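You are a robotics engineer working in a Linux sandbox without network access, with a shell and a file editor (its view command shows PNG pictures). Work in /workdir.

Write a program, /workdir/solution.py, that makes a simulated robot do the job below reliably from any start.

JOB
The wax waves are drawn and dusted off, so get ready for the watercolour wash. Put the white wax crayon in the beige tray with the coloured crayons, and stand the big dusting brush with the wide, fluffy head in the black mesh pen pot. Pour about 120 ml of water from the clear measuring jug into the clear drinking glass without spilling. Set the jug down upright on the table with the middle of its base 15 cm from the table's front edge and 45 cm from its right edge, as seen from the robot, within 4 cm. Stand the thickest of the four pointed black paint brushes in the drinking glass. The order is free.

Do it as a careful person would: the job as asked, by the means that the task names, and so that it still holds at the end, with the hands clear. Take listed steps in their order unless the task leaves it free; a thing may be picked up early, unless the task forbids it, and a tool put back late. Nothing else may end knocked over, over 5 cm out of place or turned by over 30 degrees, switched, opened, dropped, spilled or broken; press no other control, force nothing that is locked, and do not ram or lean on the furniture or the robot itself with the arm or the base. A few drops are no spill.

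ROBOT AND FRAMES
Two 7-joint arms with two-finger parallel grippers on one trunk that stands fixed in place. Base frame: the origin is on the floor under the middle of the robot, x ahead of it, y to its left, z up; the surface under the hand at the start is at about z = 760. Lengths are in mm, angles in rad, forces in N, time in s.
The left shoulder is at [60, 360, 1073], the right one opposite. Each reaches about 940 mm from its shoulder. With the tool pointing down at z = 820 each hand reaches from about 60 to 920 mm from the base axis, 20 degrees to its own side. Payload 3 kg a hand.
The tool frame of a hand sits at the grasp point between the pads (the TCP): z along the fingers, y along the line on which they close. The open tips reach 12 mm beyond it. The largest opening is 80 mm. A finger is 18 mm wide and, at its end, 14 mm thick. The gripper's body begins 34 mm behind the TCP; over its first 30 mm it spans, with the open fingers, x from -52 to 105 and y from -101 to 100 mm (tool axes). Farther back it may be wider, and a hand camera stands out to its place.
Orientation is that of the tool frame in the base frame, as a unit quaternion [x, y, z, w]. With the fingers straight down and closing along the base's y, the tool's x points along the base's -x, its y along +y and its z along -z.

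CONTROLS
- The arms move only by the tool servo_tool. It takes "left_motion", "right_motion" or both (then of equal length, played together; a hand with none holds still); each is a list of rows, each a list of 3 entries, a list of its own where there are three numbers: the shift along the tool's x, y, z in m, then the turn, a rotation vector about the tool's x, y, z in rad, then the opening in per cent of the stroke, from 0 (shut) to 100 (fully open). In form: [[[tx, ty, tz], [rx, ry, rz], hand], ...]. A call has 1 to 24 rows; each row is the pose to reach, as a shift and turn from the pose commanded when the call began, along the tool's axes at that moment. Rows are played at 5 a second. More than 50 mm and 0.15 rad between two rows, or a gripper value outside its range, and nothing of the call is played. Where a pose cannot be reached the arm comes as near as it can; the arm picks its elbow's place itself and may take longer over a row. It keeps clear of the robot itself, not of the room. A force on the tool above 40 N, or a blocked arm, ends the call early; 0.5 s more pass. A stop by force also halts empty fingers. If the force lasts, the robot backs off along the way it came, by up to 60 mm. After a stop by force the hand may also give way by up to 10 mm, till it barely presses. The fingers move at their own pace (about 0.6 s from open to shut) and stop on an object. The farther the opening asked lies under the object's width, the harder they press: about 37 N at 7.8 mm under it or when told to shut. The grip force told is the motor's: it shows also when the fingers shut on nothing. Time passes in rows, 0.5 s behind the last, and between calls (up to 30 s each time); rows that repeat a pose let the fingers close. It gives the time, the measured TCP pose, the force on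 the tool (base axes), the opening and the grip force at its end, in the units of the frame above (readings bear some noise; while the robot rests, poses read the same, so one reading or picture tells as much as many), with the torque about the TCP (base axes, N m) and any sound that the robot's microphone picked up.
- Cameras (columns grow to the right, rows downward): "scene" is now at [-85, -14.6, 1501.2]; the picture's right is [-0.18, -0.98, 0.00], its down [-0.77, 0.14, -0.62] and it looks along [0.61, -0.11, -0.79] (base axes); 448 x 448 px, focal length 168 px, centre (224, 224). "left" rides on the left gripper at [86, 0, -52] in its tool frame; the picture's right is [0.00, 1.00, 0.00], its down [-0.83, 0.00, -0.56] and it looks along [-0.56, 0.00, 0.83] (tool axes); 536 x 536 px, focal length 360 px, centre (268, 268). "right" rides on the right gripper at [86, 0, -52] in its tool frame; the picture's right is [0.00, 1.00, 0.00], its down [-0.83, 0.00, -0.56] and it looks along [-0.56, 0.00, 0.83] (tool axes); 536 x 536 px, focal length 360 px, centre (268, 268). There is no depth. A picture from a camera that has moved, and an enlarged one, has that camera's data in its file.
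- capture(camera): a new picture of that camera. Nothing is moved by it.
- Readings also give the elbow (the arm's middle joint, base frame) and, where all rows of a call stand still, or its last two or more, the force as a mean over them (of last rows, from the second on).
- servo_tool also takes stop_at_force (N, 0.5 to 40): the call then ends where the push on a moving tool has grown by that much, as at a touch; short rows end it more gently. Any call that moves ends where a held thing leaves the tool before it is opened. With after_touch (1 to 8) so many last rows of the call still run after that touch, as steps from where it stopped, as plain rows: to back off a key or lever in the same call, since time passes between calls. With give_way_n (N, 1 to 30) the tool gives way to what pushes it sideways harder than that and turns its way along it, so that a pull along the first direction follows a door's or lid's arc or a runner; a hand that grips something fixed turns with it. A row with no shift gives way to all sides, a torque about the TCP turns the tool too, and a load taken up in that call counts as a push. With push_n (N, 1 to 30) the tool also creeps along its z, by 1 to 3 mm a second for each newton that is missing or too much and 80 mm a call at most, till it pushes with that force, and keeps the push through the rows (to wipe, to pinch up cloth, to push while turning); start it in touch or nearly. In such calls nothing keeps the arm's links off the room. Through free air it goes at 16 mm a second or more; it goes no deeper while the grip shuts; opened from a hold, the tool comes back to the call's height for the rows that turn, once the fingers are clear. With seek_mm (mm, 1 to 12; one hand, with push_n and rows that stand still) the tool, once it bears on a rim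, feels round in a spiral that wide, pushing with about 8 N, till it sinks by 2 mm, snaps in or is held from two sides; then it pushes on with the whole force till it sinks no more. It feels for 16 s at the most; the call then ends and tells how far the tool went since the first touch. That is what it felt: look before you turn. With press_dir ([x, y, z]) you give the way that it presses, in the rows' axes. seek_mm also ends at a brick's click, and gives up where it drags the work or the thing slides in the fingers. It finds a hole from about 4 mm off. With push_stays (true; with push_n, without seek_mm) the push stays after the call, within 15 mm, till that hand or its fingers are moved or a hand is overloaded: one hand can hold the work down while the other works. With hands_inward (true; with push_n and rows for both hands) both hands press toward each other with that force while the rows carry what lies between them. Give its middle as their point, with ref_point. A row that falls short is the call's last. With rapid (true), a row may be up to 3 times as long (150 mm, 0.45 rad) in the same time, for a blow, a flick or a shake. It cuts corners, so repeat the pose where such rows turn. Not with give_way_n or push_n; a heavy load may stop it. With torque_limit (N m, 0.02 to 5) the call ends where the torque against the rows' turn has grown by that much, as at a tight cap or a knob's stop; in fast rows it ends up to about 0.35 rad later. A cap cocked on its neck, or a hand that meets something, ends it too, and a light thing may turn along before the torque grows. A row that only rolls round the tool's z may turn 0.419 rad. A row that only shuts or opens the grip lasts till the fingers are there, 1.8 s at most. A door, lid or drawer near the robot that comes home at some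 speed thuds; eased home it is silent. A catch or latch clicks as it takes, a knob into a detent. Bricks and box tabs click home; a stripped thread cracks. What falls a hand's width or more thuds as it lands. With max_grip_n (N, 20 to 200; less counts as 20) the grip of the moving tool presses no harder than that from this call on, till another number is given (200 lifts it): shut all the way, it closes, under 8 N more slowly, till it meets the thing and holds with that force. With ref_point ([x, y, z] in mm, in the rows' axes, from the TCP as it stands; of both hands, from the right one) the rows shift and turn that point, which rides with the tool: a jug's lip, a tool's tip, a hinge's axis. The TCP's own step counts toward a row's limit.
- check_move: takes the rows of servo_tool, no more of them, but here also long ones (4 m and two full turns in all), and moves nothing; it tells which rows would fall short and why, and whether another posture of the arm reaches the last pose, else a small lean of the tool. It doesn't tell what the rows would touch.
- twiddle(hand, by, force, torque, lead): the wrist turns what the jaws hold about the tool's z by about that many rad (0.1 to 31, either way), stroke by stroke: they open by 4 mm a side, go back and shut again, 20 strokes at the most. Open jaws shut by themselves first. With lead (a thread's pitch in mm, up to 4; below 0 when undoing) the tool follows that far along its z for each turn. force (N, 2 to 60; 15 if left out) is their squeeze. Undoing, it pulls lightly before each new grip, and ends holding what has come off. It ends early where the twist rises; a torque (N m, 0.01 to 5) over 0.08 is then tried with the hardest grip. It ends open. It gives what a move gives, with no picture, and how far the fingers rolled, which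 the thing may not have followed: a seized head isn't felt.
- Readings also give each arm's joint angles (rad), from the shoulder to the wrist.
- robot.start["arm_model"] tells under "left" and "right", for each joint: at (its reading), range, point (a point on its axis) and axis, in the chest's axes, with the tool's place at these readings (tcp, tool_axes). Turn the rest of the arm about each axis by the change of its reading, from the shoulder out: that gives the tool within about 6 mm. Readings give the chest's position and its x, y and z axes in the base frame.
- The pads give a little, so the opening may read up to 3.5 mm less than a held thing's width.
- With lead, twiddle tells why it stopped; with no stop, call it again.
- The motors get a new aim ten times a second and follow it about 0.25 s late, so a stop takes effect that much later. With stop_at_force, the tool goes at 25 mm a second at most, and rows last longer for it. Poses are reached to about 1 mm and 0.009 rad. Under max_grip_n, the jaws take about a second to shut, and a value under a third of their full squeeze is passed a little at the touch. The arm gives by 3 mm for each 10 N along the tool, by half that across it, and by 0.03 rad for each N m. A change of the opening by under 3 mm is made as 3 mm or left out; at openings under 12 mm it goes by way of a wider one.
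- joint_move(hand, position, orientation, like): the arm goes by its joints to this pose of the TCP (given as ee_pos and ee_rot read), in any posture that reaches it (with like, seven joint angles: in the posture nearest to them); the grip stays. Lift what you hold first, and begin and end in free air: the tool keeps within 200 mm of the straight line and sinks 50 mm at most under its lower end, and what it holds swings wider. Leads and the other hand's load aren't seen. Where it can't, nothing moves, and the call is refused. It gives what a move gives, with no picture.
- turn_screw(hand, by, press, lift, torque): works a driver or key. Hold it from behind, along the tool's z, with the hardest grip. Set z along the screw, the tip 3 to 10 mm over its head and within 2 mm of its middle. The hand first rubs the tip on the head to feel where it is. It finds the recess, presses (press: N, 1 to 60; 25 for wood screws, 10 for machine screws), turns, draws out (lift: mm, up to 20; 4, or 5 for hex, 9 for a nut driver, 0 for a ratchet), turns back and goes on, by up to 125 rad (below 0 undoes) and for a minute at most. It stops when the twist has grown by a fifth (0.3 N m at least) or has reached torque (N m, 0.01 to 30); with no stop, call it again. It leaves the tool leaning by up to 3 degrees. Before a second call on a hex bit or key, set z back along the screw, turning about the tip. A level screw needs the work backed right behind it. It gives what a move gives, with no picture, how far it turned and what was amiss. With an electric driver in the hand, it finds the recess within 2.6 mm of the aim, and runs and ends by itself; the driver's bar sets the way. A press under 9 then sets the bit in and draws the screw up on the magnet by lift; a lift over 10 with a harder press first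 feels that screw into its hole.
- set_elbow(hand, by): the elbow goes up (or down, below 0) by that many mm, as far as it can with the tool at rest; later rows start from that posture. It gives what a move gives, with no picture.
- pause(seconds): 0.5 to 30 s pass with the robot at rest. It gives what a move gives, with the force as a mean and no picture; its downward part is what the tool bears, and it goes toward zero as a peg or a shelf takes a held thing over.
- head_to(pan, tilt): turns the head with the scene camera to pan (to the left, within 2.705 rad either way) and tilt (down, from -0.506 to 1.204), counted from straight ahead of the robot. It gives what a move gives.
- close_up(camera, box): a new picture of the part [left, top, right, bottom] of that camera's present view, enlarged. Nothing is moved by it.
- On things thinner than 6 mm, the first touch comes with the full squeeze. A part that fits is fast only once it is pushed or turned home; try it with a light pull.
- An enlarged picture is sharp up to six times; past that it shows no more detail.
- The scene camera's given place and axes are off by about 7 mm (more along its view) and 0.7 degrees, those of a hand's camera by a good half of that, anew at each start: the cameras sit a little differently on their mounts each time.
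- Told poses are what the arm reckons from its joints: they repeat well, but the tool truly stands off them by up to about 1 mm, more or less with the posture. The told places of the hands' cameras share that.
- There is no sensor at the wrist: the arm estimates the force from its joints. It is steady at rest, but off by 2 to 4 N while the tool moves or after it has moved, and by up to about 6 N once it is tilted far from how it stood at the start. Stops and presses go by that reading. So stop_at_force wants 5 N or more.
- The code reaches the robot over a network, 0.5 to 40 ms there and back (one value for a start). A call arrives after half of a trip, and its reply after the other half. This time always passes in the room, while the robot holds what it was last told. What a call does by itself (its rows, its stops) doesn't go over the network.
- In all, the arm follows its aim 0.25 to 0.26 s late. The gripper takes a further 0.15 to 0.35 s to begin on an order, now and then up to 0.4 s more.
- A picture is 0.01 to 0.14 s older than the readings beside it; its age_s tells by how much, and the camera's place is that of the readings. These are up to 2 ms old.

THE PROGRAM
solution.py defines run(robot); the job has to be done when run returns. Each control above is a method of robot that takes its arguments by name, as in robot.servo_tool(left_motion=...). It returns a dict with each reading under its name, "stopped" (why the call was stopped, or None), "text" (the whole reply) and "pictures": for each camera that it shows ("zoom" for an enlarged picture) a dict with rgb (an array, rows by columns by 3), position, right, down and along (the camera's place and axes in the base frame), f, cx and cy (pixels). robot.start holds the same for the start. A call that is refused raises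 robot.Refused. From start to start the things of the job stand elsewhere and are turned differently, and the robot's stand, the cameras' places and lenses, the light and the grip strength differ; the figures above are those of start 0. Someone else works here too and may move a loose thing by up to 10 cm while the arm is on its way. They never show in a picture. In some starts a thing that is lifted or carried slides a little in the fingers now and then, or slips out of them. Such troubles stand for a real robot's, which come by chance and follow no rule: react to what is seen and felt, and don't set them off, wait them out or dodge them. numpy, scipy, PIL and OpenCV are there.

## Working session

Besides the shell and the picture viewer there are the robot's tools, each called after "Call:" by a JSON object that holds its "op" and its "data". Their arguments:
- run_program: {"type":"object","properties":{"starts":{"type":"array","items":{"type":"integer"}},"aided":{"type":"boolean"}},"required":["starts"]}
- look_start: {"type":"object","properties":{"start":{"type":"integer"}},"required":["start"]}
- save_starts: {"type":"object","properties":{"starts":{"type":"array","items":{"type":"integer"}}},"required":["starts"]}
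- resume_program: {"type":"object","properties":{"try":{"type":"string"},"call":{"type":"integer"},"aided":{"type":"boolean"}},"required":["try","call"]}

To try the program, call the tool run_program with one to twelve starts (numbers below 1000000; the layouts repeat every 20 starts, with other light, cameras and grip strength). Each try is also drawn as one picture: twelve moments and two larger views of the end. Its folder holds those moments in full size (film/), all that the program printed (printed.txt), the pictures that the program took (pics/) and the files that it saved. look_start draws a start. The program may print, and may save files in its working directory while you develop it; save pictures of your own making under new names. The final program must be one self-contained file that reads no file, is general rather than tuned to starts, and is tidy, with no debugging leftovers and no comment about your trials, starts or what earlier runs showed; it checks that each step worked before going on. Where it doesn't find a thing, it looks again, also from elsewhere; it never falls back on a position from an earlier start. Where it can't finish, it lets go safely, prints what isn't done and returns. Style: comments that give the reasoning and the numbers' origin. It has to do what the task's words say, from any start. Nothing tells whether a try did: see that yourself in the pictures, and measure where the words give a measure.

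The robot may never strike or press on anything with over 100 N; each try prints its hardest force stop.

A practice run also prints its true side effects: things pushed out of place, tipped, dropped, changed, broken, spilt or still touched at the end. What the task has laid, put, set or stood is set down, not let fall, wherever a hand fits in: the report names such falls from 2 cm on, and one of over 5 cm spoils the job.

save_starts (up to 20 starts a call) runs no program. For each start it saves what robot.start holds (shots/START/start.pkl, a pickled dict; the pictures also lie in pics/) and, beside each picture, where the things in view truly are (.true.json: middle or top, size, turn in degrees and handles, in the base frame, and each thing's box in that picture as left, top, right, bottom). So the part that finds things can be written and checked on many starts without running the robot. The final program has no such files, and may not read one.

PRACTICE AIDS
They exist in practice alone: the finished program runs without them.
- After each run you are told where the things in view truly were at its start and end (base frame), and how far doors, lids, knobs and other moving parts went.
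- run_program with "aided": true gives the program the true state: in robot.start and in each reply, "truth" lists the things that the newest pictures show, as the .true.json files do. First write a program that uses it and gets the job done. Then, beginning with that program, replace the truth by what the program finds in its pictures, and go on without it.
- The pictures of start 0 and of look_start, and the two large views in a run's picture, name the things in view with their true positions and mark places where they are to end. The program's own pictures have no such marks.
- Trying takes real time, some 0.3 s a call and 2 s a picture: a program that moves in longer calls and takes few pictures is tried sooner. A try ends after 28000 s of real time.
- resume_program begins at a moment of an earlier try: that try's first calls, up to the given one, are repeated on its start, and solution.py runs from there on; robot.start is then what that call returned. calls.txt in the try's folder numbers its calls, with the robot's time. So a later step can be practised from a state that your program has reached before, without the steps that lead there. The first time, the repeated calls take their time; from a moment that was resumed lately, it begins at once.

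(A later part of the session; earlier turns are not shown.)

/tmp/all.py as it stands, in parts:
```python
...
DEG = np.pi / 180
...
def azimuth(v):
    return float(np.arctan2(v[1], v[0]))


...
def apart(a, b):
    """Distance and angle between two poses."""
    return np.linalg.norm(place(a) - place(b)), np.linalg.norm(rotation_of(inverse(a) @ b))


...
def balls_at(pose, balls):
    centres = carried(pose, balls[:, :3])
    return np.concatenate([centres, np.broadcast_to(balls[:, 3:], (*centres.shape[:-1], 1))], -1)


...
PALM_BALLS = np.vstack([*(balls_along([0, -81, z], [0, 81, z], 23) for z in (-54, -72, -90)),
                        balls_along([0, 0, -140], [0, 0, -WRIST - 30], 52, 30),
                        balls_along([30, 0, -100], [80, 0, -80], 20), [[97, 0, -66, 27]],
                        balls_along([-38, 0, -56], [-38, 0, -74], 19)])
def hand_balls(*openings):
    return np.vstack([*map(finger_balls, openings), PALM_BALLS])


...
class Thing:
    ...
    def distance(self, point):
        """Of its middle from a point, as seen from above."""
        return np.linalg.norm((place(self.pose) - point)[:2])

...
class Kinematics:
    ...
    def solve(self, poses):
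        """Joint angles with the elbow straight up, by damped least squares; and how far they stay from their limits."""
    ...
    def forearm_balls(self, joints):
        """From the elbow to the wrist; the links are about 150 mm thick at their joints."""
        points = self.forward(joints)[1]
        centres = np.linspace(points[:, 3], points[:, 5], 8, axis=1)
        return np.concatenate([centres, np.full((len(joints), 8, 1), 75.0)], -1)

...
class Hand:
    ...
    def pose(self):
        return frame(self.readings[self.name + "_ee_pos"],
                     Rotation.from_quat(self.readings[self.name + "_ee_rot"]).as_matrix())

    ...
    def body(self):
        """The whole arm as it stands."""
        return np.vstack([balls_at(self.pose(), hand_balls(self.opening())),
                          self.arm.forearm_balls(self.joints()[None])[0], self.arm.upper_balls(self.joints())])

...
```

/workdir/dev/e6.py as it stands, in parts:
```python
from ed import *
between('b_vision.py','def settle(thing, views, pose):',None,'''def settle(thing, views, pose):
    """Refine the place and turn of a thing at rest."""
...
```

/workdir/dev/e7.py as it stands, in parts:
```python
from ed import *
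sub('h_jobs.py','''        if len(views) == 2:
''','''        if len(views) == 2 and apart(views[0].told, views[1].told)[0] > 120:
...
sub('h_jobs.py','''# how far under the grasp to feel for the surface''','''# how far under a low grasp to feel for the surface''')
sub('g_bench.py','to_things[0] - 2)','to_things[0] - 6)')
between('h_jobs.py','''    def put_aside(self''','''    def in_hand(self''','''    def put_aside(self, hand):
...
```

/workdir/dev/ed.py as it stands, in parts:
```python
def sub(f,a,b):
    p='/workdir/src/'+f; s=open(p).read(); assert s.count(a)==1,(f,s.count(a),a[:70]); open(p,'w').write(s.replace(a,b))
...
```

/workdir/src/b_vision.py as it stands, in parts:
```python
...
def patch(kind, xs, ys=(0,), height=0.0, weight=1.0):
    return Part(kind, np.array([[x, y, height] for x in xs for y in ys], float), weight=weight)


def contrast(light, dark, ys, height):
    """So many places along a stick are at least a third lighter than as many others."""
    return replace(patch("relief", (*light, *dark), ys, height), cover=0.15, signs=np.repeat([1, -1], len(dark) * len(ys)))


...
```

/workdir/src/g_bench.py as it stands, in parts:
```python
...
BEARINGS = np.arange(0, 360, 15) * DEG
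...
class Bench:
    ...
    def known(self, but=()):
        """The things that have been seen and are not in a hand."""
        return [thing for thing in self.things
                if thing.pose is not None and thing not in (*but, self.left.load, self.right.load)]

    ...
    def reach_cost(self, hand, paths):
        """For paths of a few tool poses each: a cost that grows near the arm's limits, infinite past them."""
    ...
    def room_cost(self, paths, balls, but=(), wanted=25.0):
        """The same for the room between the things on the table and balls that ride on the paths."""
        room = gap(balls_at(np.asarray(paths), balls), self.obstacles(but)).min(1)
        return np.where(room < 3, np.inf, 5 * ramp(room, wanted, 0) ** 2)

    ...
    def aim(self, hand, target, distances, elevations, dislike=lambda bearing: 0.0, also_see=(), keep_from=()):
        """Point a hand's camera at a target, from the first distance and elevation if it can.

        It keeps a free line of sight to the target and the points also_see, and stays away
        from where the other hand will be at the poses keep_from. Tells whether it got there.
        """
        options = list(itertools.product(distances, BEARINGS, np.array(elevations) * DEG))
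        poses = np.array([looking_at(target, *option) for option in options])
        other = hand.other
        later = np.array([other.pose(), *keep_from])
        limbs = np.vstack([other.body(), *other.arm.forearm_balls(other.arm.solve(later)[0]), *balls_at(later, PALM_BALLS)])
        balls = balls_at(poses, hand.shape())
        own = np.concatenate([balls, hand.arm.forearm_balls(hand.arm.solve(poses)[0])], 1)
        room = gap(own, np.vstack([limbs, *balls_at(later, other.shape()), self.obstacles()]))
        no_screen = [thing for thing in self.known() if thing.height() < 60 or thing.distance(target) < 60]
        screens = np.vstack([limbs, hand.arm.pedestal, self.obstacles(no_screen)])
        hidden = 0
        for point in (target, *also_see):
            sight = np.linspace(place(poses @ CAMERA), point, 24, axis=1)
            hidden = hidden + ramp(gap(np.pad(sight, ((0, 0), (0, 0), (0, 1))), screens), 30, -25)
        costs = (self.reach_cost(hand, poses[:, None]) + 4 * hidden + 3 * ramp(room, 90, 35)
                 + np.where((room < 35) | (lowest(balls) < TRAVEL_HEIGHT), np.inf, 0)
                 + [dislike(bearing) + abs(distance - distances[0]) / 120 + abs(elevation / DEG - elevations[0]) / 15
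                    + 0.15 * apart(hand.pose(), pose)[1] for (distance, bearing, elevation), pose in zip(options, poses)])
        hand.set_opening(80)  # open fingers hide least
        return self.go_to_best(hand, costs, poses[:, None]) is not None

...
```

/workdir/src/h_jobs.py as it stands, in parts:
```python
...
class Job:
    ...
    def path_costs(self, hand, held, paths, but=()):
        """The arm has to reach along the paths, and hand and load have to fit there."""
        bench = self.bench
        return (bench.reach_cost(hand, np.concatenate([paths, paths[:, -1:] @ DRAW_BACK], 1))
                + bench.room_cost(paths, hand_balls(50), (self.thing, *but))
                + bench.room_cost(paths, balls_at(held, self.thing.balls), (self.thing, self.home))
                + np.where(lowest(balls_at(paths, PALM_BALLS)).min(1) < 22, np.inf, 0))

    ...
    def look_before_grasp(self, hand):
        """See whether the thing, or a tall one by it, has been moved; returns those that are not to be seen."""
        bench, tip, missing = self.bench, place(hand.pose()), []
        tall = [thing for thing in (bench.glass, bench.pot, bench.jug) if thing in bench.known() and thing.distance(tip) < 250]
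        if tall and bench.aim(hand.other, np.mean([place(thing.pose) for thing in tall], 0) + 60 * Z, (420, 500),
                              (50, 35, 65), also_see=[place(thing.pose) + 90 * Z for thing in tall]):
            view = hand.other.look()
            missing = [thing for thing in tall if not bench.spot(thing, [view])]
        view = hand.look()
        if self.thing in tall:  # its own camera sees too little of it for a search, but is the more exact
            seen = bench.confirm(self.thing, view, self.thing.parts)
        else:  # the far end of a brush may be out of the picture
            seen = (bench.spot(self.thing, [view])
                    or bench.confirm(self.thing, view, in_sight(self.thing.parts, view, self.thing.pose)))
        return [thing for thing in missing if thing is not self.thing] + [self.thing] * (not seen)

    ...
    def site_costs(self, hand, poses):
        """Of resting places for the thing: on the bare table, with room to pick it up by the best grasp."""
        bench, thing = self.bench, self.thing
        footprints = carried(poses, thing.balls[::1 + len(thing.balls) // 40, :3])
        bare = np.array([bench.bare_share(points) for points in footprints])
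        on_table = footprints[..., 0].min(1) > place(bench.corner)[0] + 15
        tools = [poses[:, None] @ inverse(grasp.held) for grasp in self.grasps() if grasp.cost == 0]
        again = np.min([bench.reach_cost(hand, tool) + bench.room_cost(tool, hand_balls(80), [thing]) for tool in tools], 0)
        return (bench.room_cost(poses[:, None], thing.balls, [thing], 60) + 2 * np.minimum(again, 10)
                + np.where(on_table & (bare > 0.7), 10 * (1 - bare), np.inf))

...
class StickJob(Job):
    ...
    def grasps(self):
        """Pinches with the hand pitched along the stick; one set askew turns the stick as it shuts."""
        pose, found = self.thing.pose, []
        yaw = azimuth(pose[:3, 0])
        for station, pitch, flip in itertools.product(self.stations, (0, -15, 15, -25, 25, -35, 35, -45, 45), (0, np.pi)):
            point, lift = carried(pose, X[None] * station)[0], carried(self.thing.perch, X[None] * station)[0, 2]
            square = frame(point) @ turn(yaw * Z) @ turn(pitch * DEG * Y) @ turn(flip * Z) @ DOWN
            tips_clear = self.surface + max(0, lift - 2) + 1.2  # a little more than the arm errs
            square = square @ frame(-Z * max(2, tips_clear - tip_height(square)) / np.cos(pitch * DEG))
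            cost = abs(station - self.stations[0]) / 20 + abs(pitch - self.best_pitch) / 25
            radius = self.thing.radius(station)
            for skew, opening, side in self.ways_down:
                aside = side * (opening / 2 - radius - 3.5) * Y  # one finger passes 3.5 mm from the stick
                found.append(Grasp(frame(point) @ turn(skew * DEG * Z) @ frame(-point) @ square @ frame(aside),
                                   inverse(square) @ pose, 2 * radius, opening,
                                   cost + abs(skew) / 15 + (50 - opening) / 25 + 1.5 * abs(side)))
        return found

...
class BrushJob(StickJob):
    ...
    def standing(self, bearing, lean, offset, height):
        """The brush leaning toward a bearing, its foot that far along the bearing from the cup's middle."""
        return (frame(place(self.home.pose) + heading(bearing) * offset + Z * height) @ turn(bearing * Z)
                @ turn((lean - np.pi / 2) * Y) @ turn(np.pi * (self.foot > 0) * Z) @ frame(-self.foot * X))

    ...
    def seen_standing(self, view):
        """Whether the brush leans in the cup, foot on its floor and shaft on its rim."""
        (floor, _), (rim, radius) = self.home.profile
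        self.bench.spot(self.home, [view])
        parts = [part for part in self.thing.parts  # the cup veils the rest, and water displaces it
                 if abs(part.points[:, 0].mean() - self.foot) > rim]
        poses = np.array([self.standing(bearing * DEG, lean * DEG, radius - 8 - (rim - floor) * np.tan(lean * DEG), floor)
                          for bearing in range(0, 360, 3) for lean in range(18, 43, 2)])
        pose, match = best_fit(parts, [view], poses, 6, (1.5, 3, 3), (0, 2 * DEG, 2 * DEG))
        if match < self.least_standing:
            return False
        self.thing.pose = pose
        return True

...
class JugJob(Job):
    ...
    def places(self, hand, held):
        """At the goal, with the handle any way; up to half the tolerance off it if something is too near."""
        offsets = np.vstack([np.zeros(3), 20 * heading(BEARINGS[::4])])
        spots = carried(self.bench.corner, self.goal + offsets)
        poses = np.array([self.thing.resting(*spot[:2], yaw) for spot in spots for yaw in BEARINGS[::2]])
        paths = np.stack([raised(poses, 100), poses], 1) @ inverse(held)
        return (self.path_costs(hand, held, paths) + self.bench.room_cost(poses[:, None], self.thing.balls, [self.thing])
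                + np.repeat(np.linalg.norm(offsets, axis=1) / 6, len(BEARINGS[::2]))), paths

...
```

```bash
cd /workdir/dev; cat > e99.py <<'EOF'
from ed import *
sub('b_vision.py','''    return replace(patch("relief", (*light, *dark), ys, height), cover=0.15, signs=np.repeat([1, -1], len(dark) * len(ys)))''',
'''    signs = np.repeat([1, -1], len(dark) * len(ys))
    return replace(patch("relief", (*light, *dark), ys, height), cover=0.15, signs=signs)''')
sub('g_bench.py','''        limbs = np.vstack([other.body(), *other.arm.forearm_balls(other.arm.solve(later)[0]), *balls_at(later, PALM_BALLS)])''',
'''        limbs = np.vstack([other.body(), *other.arm.forearm_balls(other.arm.solve(later)[0]),
                           *balls_at(later, PALM_BALLS)])''')
sub('g_bench.py','''                    + 0.15 * apart(hand.pose(), pose)[1] for (distance, bearing, elevation), pose in zip(options, poses)])''',
'''                    for distance, bearing, elevation in options]
                 + [0.15 * apart(hand.pose(), pose)[1] for pose in poses])''')
sub('h_jobs.py','''        tall = [thing for thing in (bench.glass, bench.pot, bench.jug) if thing in bench.known() and thing.distance(tip) < 250]''',
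'''        tall = [thing for thing in (bench.glass, bench.pot, bench.jug)
                if thing in bench.known() and thing.distance(tip) < 250]''')
sub('h_jobs.py','''        again = np.min([bench.reach_cost(hand, tool) + bench.room_cost(tool, hand_balls(80), [thing]) for tool in tools], 0)''',
'''        again = np.min([bench.reach_cost(hand, tool) + bench.room_cost(tool, hand_balls(80), [thing])
                        for tool in tools], 0)''')
sub('h_jobs.py','''        yaw = azimuth(pose[:3, 0])
        for station, pitch, flip in itertools.product(self.stations, (0, -15, 15, -25, 25, -35, 35, -45, 45), (0, np.pi)):''',
'''        yaw, pitches = azimuth(pose[:3, 0]), (0, -15, 15, -25, 25, -35, 35, -45, 45)
        for station, pitch, flip in itertools.product(self.stations, pitches, (0, np.pi)):''')
sub('h_jobs.py','''        poses = np.array([self.standing(bearing * DEG, lean * DEG, radius - 8 - (rim - floor) * np.tan(lean * DEG), floor)
                          for bearing in range(0, 360, 3) for lean in range(18, 43, 2)])''',
'''        poses = np.array([self.standing(bearing, lean, radius - 8 - (rim - floor) * np.tan(lean), floor)
                          for bearing in np.arange(0, 360, 3) * DEG for lean in np.arange(18, 43, 2) * DEG])''')
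sub('h_jobs.py','''        return (self.path_costs(hand, held, paths) + self.bench.room_cost(poses[:, None], self.thing.balls, [self.thing])
                + np.repeat(np.linalg.norm(offsets, axis=1) / 6, len(BEARINGS[::2]))), paths''',
'''        room = self.bench.room_cost(poses[:, None], self.thing.balls, [self.thing])
        off_goal = np.repeat(np.linalg.norm(offsets, axis=1), len(BEARINGS[::2]))
        return self.path_costs(hand, held, paths) + room + off_goal / 6, paths''')
EOF
python e99.py; awk 'length>120 {print FILENAME": "FNR": "$0}' ../src/*.py; ./mk.sh; cat debug.py; cat ../src/e_water.py
```

```text
1964 solution.py


# ---- DEV ONLY
import pickle as _pk, time as _tm, os as _os, traceback as _tb
_N=[0]; _T0=_tm.time(); _B=[]
def _log(*a):
    with open('log.txt','a') as f: print(f'[{_tm.time()-_T0:.0f}|{_B[0].left.readings["t"] if _B else 0:.0f}]',*a,file=f)
def _ps(p): return 'None' if p is None else f'({p[0,3]:.1f},{p[1,3]:.1f},{p[2,3]:.1f} y{azimuth(p[:3,0])/DEG:.0f} t{np.arccos(np.clip(abs(p[2,2]),0,1))/DEG:.0f})'
def _wrap(owner,name,after):
    g=globals(); f=g[name] if owner is None else getattr(owner,name)
    def w(*a,**k):
        r=f(*a,**k)
        try: after(r,*a,**k)
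        except Exception as e: _log('debug error',name,repr(e))
        return r
    g.__setitem__(name,w) if owner is None else setattr(owner,name,w)
def _look(v,hand,*a):
    v.n=_N[0]; _N[0]+=1
    _pk.dump(dict(rgb=v.rgb.astype('u1'),told=v.told,mount=v.mount.copy(),f=v.f,centre=v.centre,clear_to=v.clear_to.astype('f2'),robot_balls=v.robot_balls,own=hand.pose(),own_held=hand.held,cam=hand.name,n=v.n,other=hand.other.pose(),held=hand.other.held,poses={t.name:t.pose for t in _B[0].things}),open(f'v{v.n:03d}.pkl','wb'))
_wrap(Hand,'look',_look)
_wrap(Bench,'__init__',lambda r,s,robot:_B.append(s))
_F=[]
_wrap(None,'fit',lambda r,parts,views,*a,**k:_F.append(r))
_wrap(Bench,'search_table',lambda r,s,t:_log('table',t.name,r,_ps(t.pose),np.sort([f[1] for f in _F[-8:]])[::-1][:3].round(2)))
_wrap(Bench,'survey',lambda r,s:_log('survey',len(s.overview),_ps(s.corner)))
_wrap(Bench,'spot',lambda r,s,t,vs:_log('spot',t.name,[v.n for v in vs],r,_ps(t.pose),f'same {_F[-9][1]:.2f} other',round(max([f[1] for f in _F[-8:] if apart(f[0],_F[-9][0])[0]>12]+[0]),2)))
_G=[(0,0)]
_wrap(None,'best_fit',lambda r,*a,**k:_G.append(r))
_wrap(None,'fit_perch',lambda r,t,vs:_log('perch',t.name,[v.n for v in vs],round(_G[-1][1],2),_ps(t.pose)))
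_wrap(Job,'measure_hold',lambda r,s,h,v,*a,**k:_log('hold',s.thing.name,v.n,r,f'{_G[-1][1]:.2f}',(rotation_of(h.held@inverse(h.held0))/DEG).round(1),place(h.held@inverse(h.held0)).round(1),_ps(h.pose()@h.held)))
def _take(r,s,h,g): tool,held=g.tool,g.held; h.held0=held; _log('took',s.thing.name,h.name,_ps(tool),'at',place(inverse(held)).round(0),'width',h.width,h.readings[h.name+'_finger_force'])
_wrap(Job,'take',_take)
_wrap(Bench,'go_to_best',lambda r,s,h,c,p:_log('best',h.name,r,None if r is None else (round(float(c[r]),1),int((c<c[r]).sum())),int(np.isfinite(c).sum()),_ps(h.pose()),h.joints().round(1)))
_wrap(Hand,'feel_toward',lambda r,h,g,*a:r and _log('felt',h.name,round(r,1),_ps(h.pose()),h.readings[h.name+'_ft_force']))
_wrap(Hand,'can_follow',lambda r,h,p,*a:r or _log('cannot',h.name,_ps(p[-1])))
_wrap(None,'changed_level',lambda r,g,b,v:_log('level',v.n,r,r and round(volume_at(g,r))))
_wrap(None,'calm_level',lambda r,g,v,x:_log('calm',x,r))
_wrap(BrushJob,'seen_standing',lambda r,s,v:_log('standing',v.n,r,round(max(f[1] for f in _F[-6:]),2),_ps(s.thing.pose)))
_wrap(Trouble,'__init__',lambda r,s,m:_log('TROUBLE',m))
_wrap(CrayonJob,'measure_hold',lambda r,s,h,v,*a,**k:_log('hold crayon',_N[0]-1,(rotation_of(h.held@inverse(h.held0))/DEG).round(1),place(h.held@inverse(h.held0)).round(1)))
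for _c in (StickJob,Job): _wrap(_c,'just_moved',lambda r,s,h:_log('just_moved',s.thing.name,_N[0]-1,r))
_cf=Bench.confirm
def _confirm(t,v,p):
    r=_cf(t,v,p); _log('confirm',t.name,v.n,r,len(p),round(_F[-1][1],2),_ps(t.pose)); return r
Bench.confirm=staticmethod(_confirm)
_run=run
def run(robot):
    try: _run(robot)
    except Exception as e: _log('CRASH',_tb.format_exc()); print('CRASH',repr(e))
    import resource; _log('end',resource.getrusage(0).ru_maxrss//1024,'MB',round(_tm.process_time()))


# ------------------------------------------------------------------ the water in the glass

def volume_at(glass, level):
    """Millilitres in the glass, a cone's frustum, when the water stands this high over the table."""
    floor = glass.profile[0][0]
    if level is None or level < floor:
        return 0.0
    a, b = glass.radius(floor), glass.radius(level)
    return np.pi * (level - floor) * (a * a + a * b + b * b) / 3000


def changed_level(glass, before, now):
    """The level at which the glass's far wall stops looking different from an earlier picture.

    Both views are from the same place, a little above the rim. None if nothing differs.
    """
    levels = np.arange(2, 85, 0.5)
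    away = azimuth(place(glass.pose) - place(now.told))
    axis = place(glass.pose) + levels[:, None, None] * Z
    wall = axis + heading(away + np.arange(-56, 57, 2) * DEG) * glass.radius(levels)[:, None, None]
    beside = axis + np.outer([-60, -55, -50, 50, 55, 60], heading(away + np.pi / 2))
    (old, new), (old_beside, new_beside) = (
        [sample(view.map("tone", 0.5 * view.scale(axis[0])), view.project(points)[0]) for view in (before, now)]
        for points in (wall, beside))
    exposure = np.median(new_beside / np.maximum(old_beside, 1))
    limit = 2.5 + 3 * np.median(np.abs(new_beside / exposure - old_beside))  # above the grain
    changed = ramp(np.abs(new / exposure - old), 0.7 * limit, 1.5 * limit)
    band = np.cumsum(changed.mean(1) - 0.5)
    band -= np.minimum.accumulate(band)  # peaks at the top of the longest band of changed rows
    return levels[band.argmax()] - 2 if band.max() > 1.5 else None  # ripples and blur reach 2 mm over the level


def calm_level(glass, view, rough):
    """Still water draws a fine line round the glass; find it, near the rough level if there is one."""
    levels = np.arange(16, 85, 0.25) if rough is None else rough + np.arange(-3, 5, 0.25)
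    marks = [part_score(ring(glass.radius(level), level), [view], glass.pose[None], 0.4)[0] for level in levels]
    return levels[np.argmax(marks)] if max(marks) > 0.22 else rough  # the glass's own edges match less
```

Call:
{"op": "run_program", "data": {"starts": [216,217,218,219,220,221,222,223]}}

```text
start 216: the program ran to its end; ended at 989 s after 484 calls; force stops 1, the hardest at 40 N; side effects: none; picture: runs/028_start216/film.png
truly, at the start (base frame, mm): white wax crayon middle [786.0, 5.0, 768.0], turned 93.0 degrees; crayon tray top [381.0, 258.0, 762.0], turned -1.0 degrees; soft dusting brush middle [380.0, 30.0, 770.0], turned -90.0 degrees; pen pot top [586.0, 251.0, 764.0], turned -172.0 degrees; measuring jug middle [534.0, -350.0, 832.0], turned 167.0 degrees; brush glass middle [456.0, -73.0, 806.0], turned -170.0 degrees; front of the craft table top [455.0, -50.0, 760.0], turned -90.0 degrees; thick paint brush middle [592.0, -91.0, 766.0], turned 115.0 degrees; brown paint pan middle [705.0, -277.0, 766.0], turned -101.0 degrees; mixing flap middle [668.0, -221.0, 771.0], turned to 180.0 degrees (shut 0.0, open 180.0); dark indigo paint pan middle [708.0, -261.0, 766.0], turned -101.0 degrees; pink paint pan middle [711.0, -245.0, 766.0], turned -101.0 degrees; dark green paint pan middle [740.0, -282.0, 766.0], turned -101.0 degrees; red paint pan middle [743.0, -262.0, 766.0], turned -101.0 degrees; orange pan of yellow paint middle [715.0, -223.0, 766.0], turned -101.0 degrees; olive pan of lemon paint middle [746.0, -246.0, 766.0], turned -101.0 degrees
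truly, at the end (base frame, mm): white wax crayon middle [406.0, 255.0, 766.0], turned -130.0 degrees; crayon tray top [376.0, 254.0, 762.0], turned -4.0 degrees; soft dusting brush middle [605.0, 264.0, 849.0], turned 32.0 degrees; measuring jug middle [471.0, -326.0, 832.0], turned 85.0 degrees; brush glass middle [456.0, -73.0, 806.0], turned -170.0 degrees; front of the craft table top [455.0, -50.0, 760.0], turned -90.0 degrees
truly, parts that move: mixing flap turns from 0 (shut) to 180 (open) degrees: 180 at the start, 180 to 180 on the way, 180 at the end; watercolour tin lid turns from 0 (shut) to 180 (open) degrees: 180 at the start, 180 to 180 on the way, 180 at the end; pan clip slides from 0 (shut) to 1 (open) mm: -0.1 at the start, -0.1 to -0.1 on the way, -0.1 at the end
Trouble: the white crayon slipped out of the fingers.
Trouble: the dusting brush slipped out of the fingers.
Trouble: the left arm was stopped: stopped in row 1 (left hand): the force on the tool passed its limit at 40 N (the readings are from after the stop); the commanded pose is now the measured one.
Trouble: no hand can get at the dusting brush.
Trouble: the fingers did not get the dusting brush.
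Trouble: the fingers did not get the dusting brush.
The glass holds about 121 ml.
The jug stands 149 mm from the front edge and 456 mm from the right one.
Trouble: the fingers did not get the dusting brush.
Trouble: the fingers did not get the dusting brush.
The jug stands 151 mm from the front edge and 458 mm from the right one.
All done.

start 217: the program ran to its end; ended at 447 s after 225 calls; force stops 0; side effects: none; picture: runs/028_start217/film.png
truly, at the start (base frame, mm): white wax crayon middle [786.0, 5.0, 768.0], turned 93.0 degrees; crayon tray top [452.0, 254.0, 762.0], turned 2.0 degrees; soft dusting brush middle [380.0, 30.0, 770.0], turned -90.0 degrees; pen pot top [589.0, 326.0, 764.0], turned 83.0 degrees; measuring jug middle [429.0, -416.0, 832.0], turned 177.0 degrees; brush glass middle [525.0, -96.0, 806.0], turned 101.0 degrees; front of the craft table top [455.0, -50.0, 760.0], turned -90.0 degrees; thick paint brush middle [588.0, 108.0, 766.0], turned -88.0 degrees; brush glass top [525.0, -96.0, 772.0], turned 101.0 degrees; pen pot middle [589.0, 326.0, 809.0], turned 83.0 degrees; green wax crayon middle [434.0, 253.0, 766.0], turned 92.0 degrees; crayon tray middle [452.0, 254.0, 769.0], turned 2.0 degrees; blue wax crayon middle [423.0, 253.0, 766.0], turned 94.0 degrees; red wax crayon middle [411.0, 252.0, 766.0], turned 92.0 degrees; orange wax crayon middle [400.0, 252.0, 766.0], turned 94.0 degrees; yellow wax crayon middle [388.0, 251.0, 766.0], turned 92.0 degrees
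truly, at the end (base frame, mm): white wax crayon middle [484.0, 253.0, 766.0], turned -126.0 degrees; crayon tray top [452.0, 254.0, 762.0], turned 2.0 degrees; soft dusting brush middle [569.0, 330.0, 849.0], turned 166.0 degrees; pen pot top [589.0, 326.0, 764.0], turned 83.0 degrees; measuring jug middle [478.0, -366.0, 832.0], turned -59.0 degrees; brush glass middle [525.0, -96.0, 806.0], turned 101.0 degrees; front of the craft table top [455.0, -50.0, 760.0], turned -90.0 degrees; thick paint brush middle [488.0, -93.0, 861.0], turned -2.0 degrees
truly, parts that move: mixing flap turns from 0 (shut) to 180 (open) degrees: 180 at the start, 180 to 180 on the way, 180 at the end; watercolour tin lid turns from 0 (shut) to 180 (open) degrees: 180 at the start, 180 to 180 on the way, 180 at the end; heat tool switch slides from 0 (shut) to 12 (open) mm: 0 at the start, 0 to 0 on the way, 0 at the end
The glass holds about 121 ml.
The jug stands 154 mm from the front edge and 448 mm from the right one.
The jug stands 151 mm from the front edge and 450 mm from the right one.
All done.

start 218: the program ran to its end; ended at 457 s after 231 calls; force stops 0; side effects: none; picture: runs/028_start218/film.png
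truly, at the start (base frame, mm): white wax crayon middle [786.0, 105.0, 768.0], turned 93.0 degrees; crayon tray top [446.0, 393.0, 762.0], turned 75.0 degrees; soft dusting brush middle [388.0, 110.0, 770.0], turned 94.0 degrees; pen pot top [582.0, 323.0, 764.0], turned -76.0 degrees; measuring jug middle [400.0, -311.0, 832.0], turned 15.0 degrees; brush glass middle [475.0, 12.0, 806.0], turned 113.0 degrees; front of the craft table top [455.0, 50.0, 760.0], turned -90.0 degrees; thick paint brush middle [611.0, 117.0, 766.0], turned 121.0 degrees; mixing flap middle [668.0, -121.0, 771.0], turned to 180.0 degrees (shut 0.0, open 180.0); pen pot middle [582.0, 323.0, 809.0], turned -76.0 degrees; brown paint pan middle [705.0, -177.0, 766.0], turned -101.0 degrees; dark indigo paint pan middle [708.0, -161.0, 766.0], turned -101.0 degrees; pink paint pan middle [711.0, -145.0, 766.0], turned -101.0 degrees; orange pan of yellow paint middle [715.0, -123.0, 766.0], turned -101.0 degrees; dark violet paint pan middle [719.0, -104.0, 766.0], turned -101.0 degrees; dark green paint pan middle [740.0, -182.0, 766.0], turned -101.0 degrees
truly, at the end (base frame, mm): white wax crayon middle [450.0, 422.0, 766.0], turned -53.0 degrees; crayon tray top [446.0, 393.0, 762.0], turned 75.0 degrees; soft dusting brush middle [563.0, 329.0, 849.0], turned 163.0 degrees; measuring jug middle [485.0, -250.0, 832.0], turned 2.0 degrees; brush glass middle [475.0, 12.0, 806.0], turned 113.0 degrees; front of the craft table top [455.0, 50.0, 760.0], turned -90.0 degrees; thick paint brush middle [439.0, 6.0, 862.0], turned 4.0 degrees; crayon tray middle [446.0, 393.0, 769.0], turned 75.0 degrees
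truly, parts that move: mixing flap turns from 0 (shut) to 180 (open) degrees: 180 at the start, 180 to 180 on the way, 180 at the end; heat tool switch slides from 0 (shut) to 12 (open) mm: 0 at the start, 0 to 0 on the way, 0 at the end; watercolour tin lid turns from 0 (shut) to 180 (open) degrees: 180 at the start, 180 to 180 on the way, 180 at the end
The glass holds about 126 ml.
The jug stands 152 mm from the front edge and 452 mm from the right one.
Trouble: the thick paint brush has been moved.
The jug stands 149 mm from the front edge and 450 mm from the right one.
All done.

start 219: the program ran to its end; ended at 742 s after 391 calls; force stops 0; side effects: jug tipped; spilled 113 ml or g; jug was dropped, not set down; something was spilt; picture: runs/028_start219/film.png
truly, at the start (base frame, mm): white wax crayon middle [786.0, 105.0, 768.0], turned 93.0 degrees; crayon tray top [496.0, 224.0, 762.0], turned -65.0 degrees; soft dusting brush middle [356.0, 186.0, 770.0], turned -84.0 degrees; pen pot top [578.0, 380.0, 764.0], turned 104.0 degrees; measuring jug middle [410.0, -315.0, 832.0], turned -61.0 degrees; brush glass middle [472.0, 51.0, 806.0], turned -135.0 degrees; front of the craft table top [455.0, 50.0, 760.0], turned -90.0 degrees; thick paint brush middle [641.0, 19.0, 766.0], turned 91.0 degrees; brush glass top [472.0, 51.0, 772.0], turned -135.0 degrees; pen pot middle [578.0, 380.0, 809.0], turned 104.0 degrees; green wax crayon middle [488.0, 240.0, 766.0], turned 25.0 degrees; blue wax crayon middle [484.0, 251.0, 766.0], turned 26.0 degrees; red wax crayon middle [479.0, 261.0, 766.0], turned 25.0 degrees; orange wax crayon middle [474.0, 272.0, 766.0], turned 26.0 degrees; crayon tray middle [496.0, 224.0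, 769.0], turned -65.0 degrees; yellow wax crayon middle [469.0, 282.0, 766.0], turned 25.0 degrees
truly, at the end (base frame, mm): white wax crayon middle [510.0, 195.0, 766.0], turned 63.0 degrees; crayon tray top [496.0, 224.0, 762.0], turned -65.0 degrees; soft dusting brush middle [558.0, 377.0, 850.0], turned -177.0 degrees; pen pot top [578.0, 380.0, 764.0], turned 104.0 degrees; measuring jug middle [541.0, -241.0, 808.0], turned 23.0 degrees; brush glass middle [472.0, 51.0, 806.0], turned -135.0 degrees; front of the craft table top [455.0, 50.0, 760.0], turned -90.0 degrees; thick paint brush middle [435.0, 55.0, 862.0], turned -10.0 degrees; brush glass top [472.0, 51.0, 772.0], turned -135.0 degrees; pen pot middle [578.0, 380.0, 809.0], turned 104.0 degrees
truly, parts that move: mixing flap turns from 0 (shut) to 180 (open) degrees: 180 at the start, 169.3 to 180 on the way, 180 at the end; pan clip slides from 0 (shut) to 1 (open) mm: -0.1 at the start, -0.1 to -0.1 on the way, -0.1 at the end; heat tool switch slides from 0 (shut) to 12 (open) mm: 0 at the start, 0 to 0 on the way, 0 at the end; watercolour tin lid turns from 0 (shut) to 180 (open) degrees: 180 at the start, 180 to 180 on the way, 180 at the end
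The glass holds about 121 ml.
Trouble: the jug slipped out of the fingers.
The jug stands 303 mm from the front edge and 673 mm from the right one.
Trouble: the jug is nowhere to be seen.
Trouble: the jug is nowhere to be seen.
Not done: pour the water and set the jug down at its place.

start 220: the program ran to its end; ended at 400 s after 209 calls; force stops 0; side effects: none; picture: runs/028_start220/film.png
truly, at the start (base frame, mm): white wax crayon middle [786.0, 155.0, 768.0], turned 93.0 degrees; crayon tray top [469.0, 221.0, 762.0], turned 151.0 degrees; soft dusting brush middle [346.0, 239.0, 770.0], turned -92.0 degrees; pen pot top [590.0, 390.0, 764.0], turned -90.0 degrees; measuring jug middle [465.0, -300.0, 832.0], turned -87.0 degrees; brush glass middle [434.0, 66.0, 806.0], turned -30.0 degrees; front of the craft table top [455.0, 100.0, 760.0], turned -90.0 degrees; thick paint brush middle [632.0, 86.0, 766.0], turned 81.0 degrees; pen pot middle [590.0, 390.0, 809.0], turned -90.0 degrees; green wax crayon middle [485.0, 212.0, 766.0], turned -119.0 degrees; crayon tray middle [469.0, 221.0, 769.0], turned 151.0 degrees; blue wax crayon middle [495.0, 207.0, 766.0], turned -118.0 degrees; red wax crayon middle [505.0, 201.0, 766.0], turned -119.0 degrees; orange wax crayon middle [515.0, 195.0, 766.0], turned -118.0 degrees; yellow wax crayon middle [525.0, 190.0, 766.0], turned -119.0 degrees; brown paint pan middle [705.0, -127.0, 766.0], turned -101.0 degrees
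truly, at the end (base frame, mm): white wax crayon middle [446.0, 237.0, 766.0], turned 99.0 degrees; crayon tray top [469.0, 221.0, 762.0], turned 151.0 degrees; soft dusting brush middle [569.0, 390.0, 849.0], turned 179.0 degrees; pen pot top [590.0, 390.0, 764.0], turned -90.0 degrees; measuring jug middle [472.0, -212.0, 832.0], turned -86.0 degrees; brush glass middle [434.0, 66.0, 806.0], turned -30.0 degrees; thick paint brush middle [397.0, 70.0, 861.0], turned -5.0 degrees; pen pot middle [590.0, 390.0, 809.0], turned -90.0 degrees
truly, parts that move: mixing flap turns from 0 (shut) to 180 (open) degrees: 180 at the start, 180 to 180 on the way, 180 at the end; heat tool switch slides from 0 (shut) to 12 (open) mm: 0 at the start, 0 to 0 on the way, 0 at the end; pan clip slides from 0 (shut) to 1 (open) mm: -0.1 at the start, -0.1 to -0.1 on the way, -0.1 at the end
The glass holds about 121 ml.
The jug stands 151 mm from the front edge and 447 mm from the right one.
The jug stands 153 mm from the front edge and 451 mm from the right one.
All done.

start 221: the program ran to its end; ended at 502 s after 244 calls; force stops 0; side effects: none; picture: runs/028_start221/film.png
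truly, at the start (base frame, mm): white wax crayon middle [736.0, 105.0, 768.0], turned 93.0 degrees; crayon tray top [394.0, 397.0, 762.0], turned -124.0 degrees; soft dusting brush middle [313.0, -13.0, 770.0], turned 112.0 degrees; pen pot top [540.0, 340.0, 764.0], turned -90.0 degrees; measuring jug middle [383.0, -194.0, 832.0], turned 5.0 degrees; brush glass middle [388.0, 224.0, 806.0], turned 85.0 degrees; front of the craft table top [405.0, 50.0, 760.0], turned -90.0 degrees; thick paint brush middle [535.0, 38.0, 766.0], turned -74.0 degrees; brush glass top [388.0, 224.0, 772.0], turned 85.0 degrees; pen pot middle [540.0, 340.0, 809.0], turned -90.0 degrees; mixing flap middle [618.0, -121.0, 771.0], turned to 180.0 degrees (shut 0.0, open 180.0); dark violet paint pan middle [669.0, -104.0, 766.0], turned -101.0 degrees; crimson paint pan middle [673.0, -83.0, 766.0], turned -101.0 degrees; orange pan of yellow paint middle [665.0, -123.0, 766.0], turned -101.0 degrees; pink paint pan middle [661.0, -145.0, 766.0], turned -101.0 degrees; ochre paint pan middle [703.0, -111.0, 766.0], turned -101.0 degrees
truly, at the end (base frame, mm): white wax crayon middle [380.0, 369.0, 766.0], turned 107.0 degrees; crayon tray top [394.0, 397.0, 762.0], turned -124.0 degrees; soft dusting brush middle [554.0, 347.0, 849.0], turned 30.0 degrees; measuring jug middle [421.0, -233.0, 832.0], turned 75.0 degrees; brush glass middle [388.0, 224.0, 806.0], turned 85.0 degrees; front of the craft table top [405.0, 50.0, 760.0], turned -90.0 degrees; thick paint brush middle [351.0, 223.0, 862.0], turned -1.0 degrees; crayon tray middle [394.0, 397.0, 769.0], turned -124.0 degrees; pen pot middle [536.0, 337.0, 809.0], turned -89.0 degrees; roll of paper tape middle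 [595.0, -460.0, 766.0], turned -90.0 degrees
truly, parts that move: mixing flap turns from 0 (shut) to 180 (open) degrees: 180 at the start, 180 to 180 on the way, 180 at the end; heat tool switch slides from 0 (shut) to 12 (open) mm: 0 at the start, 0 to 0 on the way, 0 at the end; pan clip slides from 0 (shut) to 1 (open) mm: -0.1 at the start, -0.1 to -0.1 on the way, -0.1 at the end
The glass holds about 122 ml.
The jug stands 146 mm from the front edge and 448 mm from the right one.
Trouble: the thick paint brush slipped out of the fingers.
The jug stands 149 mm from the front edge and 450 mm from the right one.
All done.

start 222: the program ran to its end; ended at 406 s after 205 calls; force stops 0; side effects: none; picture: runs/028_start222/film.png
truly, at the start (base frame, mm): white wax crayon middle [786.0, 105.0, 768.0], turned 93.0 degrees; crayon tray top [510.0, 157.0, 762.0], turned -79.0 degrees; soft dusting brush middle [381.0, 286.0, 770.0], turned 91.0 degrees; pen pot top [590.0, 340.0, 764.0], turned -90.0 degrees; measuring jug middle [502.0, -167.0, 832.0], turned -113.0 degrees; brush glass middle [354.0, 86.0, 806.0], turned -6.0 degrees; front of the craft table top [455.0, 50.0, 760.0], turned -90.0 degrees; thick paint brush middle [605.0, 130.0, 766.0], turned 86.0 degrees; pen pot middle [590.0, 340.0, 809.0], turned -90.0 degrees; yellow wax crayon middle [498.0, 220.0, 766.0], turned 11.0 degrees; orange wax crayon middle [500.0, 208.0, 766.0], turned 12.0 degrees; red wax crayon middle [502.0, 197.0, 766.0], turned 11.0 degrees; blue wax crayon middle [504.0, 186.0, 766.0], turned 12.0 degrees; green wax crayon middle [507.0, 175.0, 766.0], turned 11.0 degrees; crayon tray middle [510.0, 157.0, 769.0], turned -79.0 degrees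; fine paint brush middle [722.0, 273.0, 763.0], turned 4.0 degrees
truly, at the end (base frame, mm): white wax crayon middle [520.0, 131.0, 766.0], turned 48.0 degrees; crayon tray top [510.0, 157.0, 762.0], turned -79.0 degrees; soft dusting brush middle [572.0, 348.0, 850.0], turned 162.0 degrees; pen pot top [590.0, 340.0, 764.0], turned -90.0 degrees; measuring jug middle [484.0, -255.0, 832.0], turned -28.0 degrees; brush glass middle [354.0, 86.0, 806.0], turned -6.0 degrees; front of the craft table top [455.0, 50.0, 760.0], turned -90.0 degrees; thick paint brush middle [320.0, 73.0, 862.0], turned 18.0 degrees
truly, parts that move: mixing flap turns from 0 (shut) to 180 (open) degrees: 180 at the start, 180 to 180 on the way, 180 at the end; watercolour tin lid turns from 0 (shut) to 180 (open) degrees: 180 at the start, 180 to 180 on the way, 180 at the end
The glass holds about 125 ml.
The jug stands 152 mm from the front edge and 450 mm from the right one.
The jug stands 153 mm from the front edge and 452 mm from the right one.
All done.

start 223: the program ran to its end; ended at 545 s after 261 calls; force stops 0; side effects: none; picture: runs/028_start223/film.png
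truly, at the start (base frame, mm): white wax crayon middle [736.0, 5.0, 768.0], turned 93.0 degrees; crayon tray top [344.0, 272.0, 762.0], turned -69.0 degrees; soft dusting brush middle [347.0, -41.0, 770.0], turned 68.0 degrees; pen pot top [528.0, 253.0, 764.0], turned -165.0 degrees; measuring jug middle [393.0, -295.0, 832.0], turned 72.0 degrees; brush glass middle [477.0, -46.0, 806.0], turned 32.0 degrees; front of the craft table top [405.0, -50.0, 760.0], turned -90.0 degrees; thick paint brush middle [562.0, -9.0, 766.0], turned -86.0 degrees; pen pot middle [528.0, 253.0, 809.0], turned -165.0 degrees; mixing flap middle [618.0, -221.0, 771.0], turned to 180.0 degrees (shut 0.0, open 180.0); brown paint pan middle [655.0, -277.0, 766.0], turned -101.0 degrees; dark indigo paint pan middle [658.0, -261.0, 766.0], turned -101.0 degrees; pink paint pan middle [661.0, -245.0, 766.0], turned -101.0 degrees; orange pan of yellow paint middle [665.0, -223.0, 766.0], turned -101.0 degrees; dark green paint pan middle [690.0, -282.0, 766.0], turned -101.0 degrees; red paint pan middle [693.0, -262.0, 766.0], turned -101.0 degrees
truly, at the end (base frame, mm): white wax crayon middle [354.0, 241.0, 766.0], turned -17.0 degrees; crayon tray top [344.0, 272.0, 762.0], turned -69.0 degrees; soft dusting brush middle [508.0, 259.0, 849.0], turned 164.0 degrees; measuring jug middle [436.0, -348.0, 832.0], turned -1.0 degrees; brush glass middle [477.0, -46.0, 806.0], turned 32.0 degrees; front of the craft table top [405.0, -50.0, 760.0], turned -90.0 degrees; thick paint brush middle [441.0, -46.0, 862.0], turned 2.0 degrees; roll of paper tape middle [595.0, -560.0, 766.0], turned -90.0 degrees
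truly, parts that move: mixing flap turns from 0 (shut) to 180 (open) degrees: 180 at the start, 180 to 180 on the way, 180 at the end; watercolour tin lid turns from 0 (shut) to 180 (open) degrees: 180 at the start, 180 to 180 on the way, 180 at the end
The glass holds about 120 ml.
The jug stands 151 mm from the front edge and 447 mm from the right one.
Trouble: the thick paint brush slipped out of the fingers.
The jug stands 151 mm from the front edge and 447 mm from the right one.
All done.
```

```bash
cd /workdir/runs/028_start219; grep -n -E "jug|TROUBLE|level|calm" log.txt | cut -c1-200 | head -80; grep -n -i -E "left the|slip|leaves" calls.txt | head
```

```text
4:[95|26] table jug True (401.2,-303.3,760.0 y-59 t0) [0.63 0.4  0.36]
36:[432|200] spot jug [21] True (400.9,-304.1,760.0 y-59 t0) same 0.83 other 0.38
37:[433|200] confirm jug 22 True 4 0.57 (402.8,-301.3,760.0 y-63 t0)
38:[443|207] spot jug [23] True (401.0,-304.2,760.0 y-61 t0) same 0.68 other 0.39
39:[443|207] just_moved jug 23 False
40:[450|211] took jug right (438.3,-371.9,873.0 y-153 t0) at [ 79.  -0. 113.] width 48.4 32.6
45:[493|231] hold jug 24 True 0.67 [-0.5 -0.  -1.3] [-0.7 -3.7  1.7] (542.0,-71.6,902.1 y-59 t35)
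46:[505|236] hold jug 25 True 0.71 [ 0.   1.  -1.9] [ 2.3 -4.6  2.2] (539.0,-78.4,836.2 y-59 t41)
47:[525|237] hold jug 26 True 0.67 [ 2.   0.9 -2. ] [ 2.8 -4.1  8.1] (549.8,-85.9,838.7 y-60 t48)
48:[525|237] level 26 None None
49:[566|239] hold jug 27 True 0.67 [ 2.5 -0.1 -1.7] [-0.3 -3.2  5. ] (551.1,-78.3,853.0 y-60 t53)
50:[566|239] level 27 None None
51:[603|242] hold jug 28 True 0.67 [ 1.9 -0.2 -1.9] [ 0.4 -3.1  7.1] (548.1,-85.0,854.6 y-59 t55)
52:[603|242] level 28 None None
53:[627|244] hold jug 29 True 0.65 [ 2.1 -0.1 -1.8] [ 0.8 -3.4  7. ] (548.7,-84.4,859.8 y-60 t57)
54:[627|244] level 29 None None
55:[653|247] hold jug 30 True 0.65 [ 2.   0.3 -1.6] [ 1.5 -3.3  7.3] (547.8,-85.0,861.9 y-60 t59)
56:[653|247] level 30 None None
57:[674|250] hold jug 31 True 0.66 [ 2.1  0.4 -1.8] [ 1.9 -3.3  7.3] (548.7,-85.1,866.1 y-60 t61)
58:[674|250] level 31 None None
59:[712|252] hold jug 32 True 0.65 [ 2.   0.4 -1.7] [ 1.5 -2.8  7.3] (549.3,-85.2,869.2 y-60 t63)
60:[712|252] level 32 12.5 2
61:[774|255] hold jug 33 True 0.65 [ 1.7  0.3 -1.6] [ 0.8 -2.7  6.8] (550.2,-83.0,873.6 y-61 t64)
62:[774|255] level 33 23.0 38
63:[833|257] hold jug 34 True 0.67 [ 1.9  0.2 -1.3] [ 0.5 -2.6  6. ] (549.5,-85.0,877.0 y-60 t67)
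64:[833|257] level 34 29.5 61
65:[884|260] hold jug 35 True 0.66 [ 1.7  0.3 -1.8] [ 1.1 -2.7  7.4] (548.7,-85.7,881.9 y-59 t68)
66:[884|260] level 35 38.0 93
67:[946|262] hold jug 36 True 0.66 [ 1.6  0.  -1.7] [ 0.4 -2.9  7.1] (549.6,-84.2,884.4 y-59 t69)
68:[946|262] level 36 42.5 109
69:[1009|264] hold jug 37 True 0.67 [ 1.7  0.  -1.7] [ 0.1 -2.4  6.8] (549.6,-82.7,885.1 y-60 t70)
70:[1009|264] level 37 45.0 119
71:[1077|270] level 38 44.5 117
72:[1079|270] calm 44.5 45.75
75:[1148|294] hold jug 40 True 0.75 [ 3.  -2.4 -0.8] [ 3.5 -2.1  8.5] (473.3,-248.7,856.7 y-31 t3)
76:[1159|296] TROUBLE the jug slipped out of the fingers
78:[1256|306] spot jug [41] False (470.7,-248.6,760.0 y-30 t0) same 0.11 other 0.38
80:[1302|314] spot jug [42] False (470.7,-248.6,760.0 y-30 t0) same 0.17 other 0.41
81:[1303|314] spot jug [41, 42] False (470.7,-248.6,760.0 y-30 t0) same 0.13 other 0.29
83:[1339|326] spot jug [43] True (623.1,-26.0,760.0 y40 t0) same 0.15 other 0.46
85:[1354|331] spot jug [44] False (623.1,-26.0,760.0 y40 t0) same 0.14 other 0.37
87:[1377|340] spot jug [45] False (623.1,-26.0,760.0 y40 t0) same 0.09 other 0.32
88:[1378|340] spot jug [44, 45] False (623.1,-26.0,760.0 y40 t0) same 0.10 other 0.32
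90:[1394|346] spot jug [46] False (623.1,-26.0,760.0 y40 t0) same 0.14 other 0.41
91:[1396|346] spot jug [44, 45, 46] False (623.1,-26.0,760.0 y40 t0) same 0.10 other 0.4
94:[1524|396] spot jug [54] False (775.0,-242.9,760.0 y-172 t0) same 0.13 other 0.34
96:[1546|405] spot jug [55] False (775.0,-242.9,760.0 y-172 t0) same 0.14 other 0.36
97:[1547|405] spot jug [54, 55] False (775.0,-242.9,760.0 y-172 t0) same 0.11 other 0.35
99:[1560|410] spot jug [56] False (775.0,-242.9,760.0 y-172 t0) same 0.11 other 0.43
100:[1561|410] spot jug [54, 55, 56] False (775.0,-242.9,760.0 y-172 t0) same 0.13 other 0.29
101:[1561|410] table jug False (623.1,-26.0,760.0 y40 t0) [0.29 0.28 0.25]
102:[1561|410] TROUBLE the jug is nowhere to be seen
108:[1603|429] spot jug [57] False (623.1,-26.0,760.0 y40 t0) same 0.09 other 0.38
113:[1659|450] spot jug [60] False (623.1,-26.0,760.0 y40 t0) same 0.11 other 0.4
115:[1683|459] spot jug [61] False (623.1,-26.0,760.0 y40 t0) same 0.20 other 0.38
116:[1684|459] spot jug [60, 61] False (623.1,-26.0,760.0 y40 t0) same 0.15 other 0.4
118:[1698|464] spot jug [62] False (623.1,-26.0,760.0 y40 t0) same 0.13 other 0.38
119:[1699|464] spot jug [60, 61, 62] False (623.1,-26.0,760.0 y40 t0) same 0.13 other 0.39
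122:[1819|510] spot jug [70] False (781.7,-261.8,760.0 y-175 t0) same 0.10 other 0.33
124:[1837|518] spot jug [71] False (781.7,-261.8,760.0 y-175 t0) same 0.17 other 0.35
125:[1838|518] spot jug [70, 71] False (781.7,-261.8,760.0 y-175 t0) same 0.13 other 0.36
127:[1848|522] spot jug [72] True (884.3,-191.1,760.0 y177 t0) same 0.16 other 0.45
128:[1848|522] table jug True (884.3,-191.1,760.0 y177 t0) [0.45 0.41 0.38]
151:[2293|665] spot jug [82] False (884.3,-191.1,760.0 y177 t0) same 0.22 other 0.32
153:[2312|674] spot jug [83] False (884.3,-191.1,760.0 y177 t0) same 0.14 other 0.42
154:[2313|674] spot jug [82, 83] False (884.3,-191.1,760.0 y177 t0) same 0.15 other 0.43
156:[2323|677] spot jug [84] False (884.3,-191.1,760.0 y177 t0) same 0.10 other 0.37
157:[2324|677] spot jug [82, 83, 84] False (884.3,-191.1,760.0 y177 t0) same 0.12 other 0.41
160:[2445|724] spot jug [92] False (786.6,-273.4,760.0 y-168 t0) same 0.10 other 0.31
162:[2470|732] spot jug [93] False (786.6,-273.4,760.0 y-168 t0) same 0.24 other 0.35
163:[2471|732] spot jug [92, 93] False (786.6,-273.4,760.0 y-168 t0) same 0.17 other 0.34
165:[2484|736] spot jug [94] False (786.6,-273.4,760.0 y-168 t0) same 0.13 other 0.44
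166:[2484|736] spot jug [92, 93, 94] False (786.6,-273.4,760.0 y-168 t0) same 0.13 other 0.3
167:[2484|736] table jug False (884.3,-191.1,760.0 y177 t0) [0.3  0.28 0.26]
168:[2484|736] TROUBLE the jug is nowhere to be seen
```

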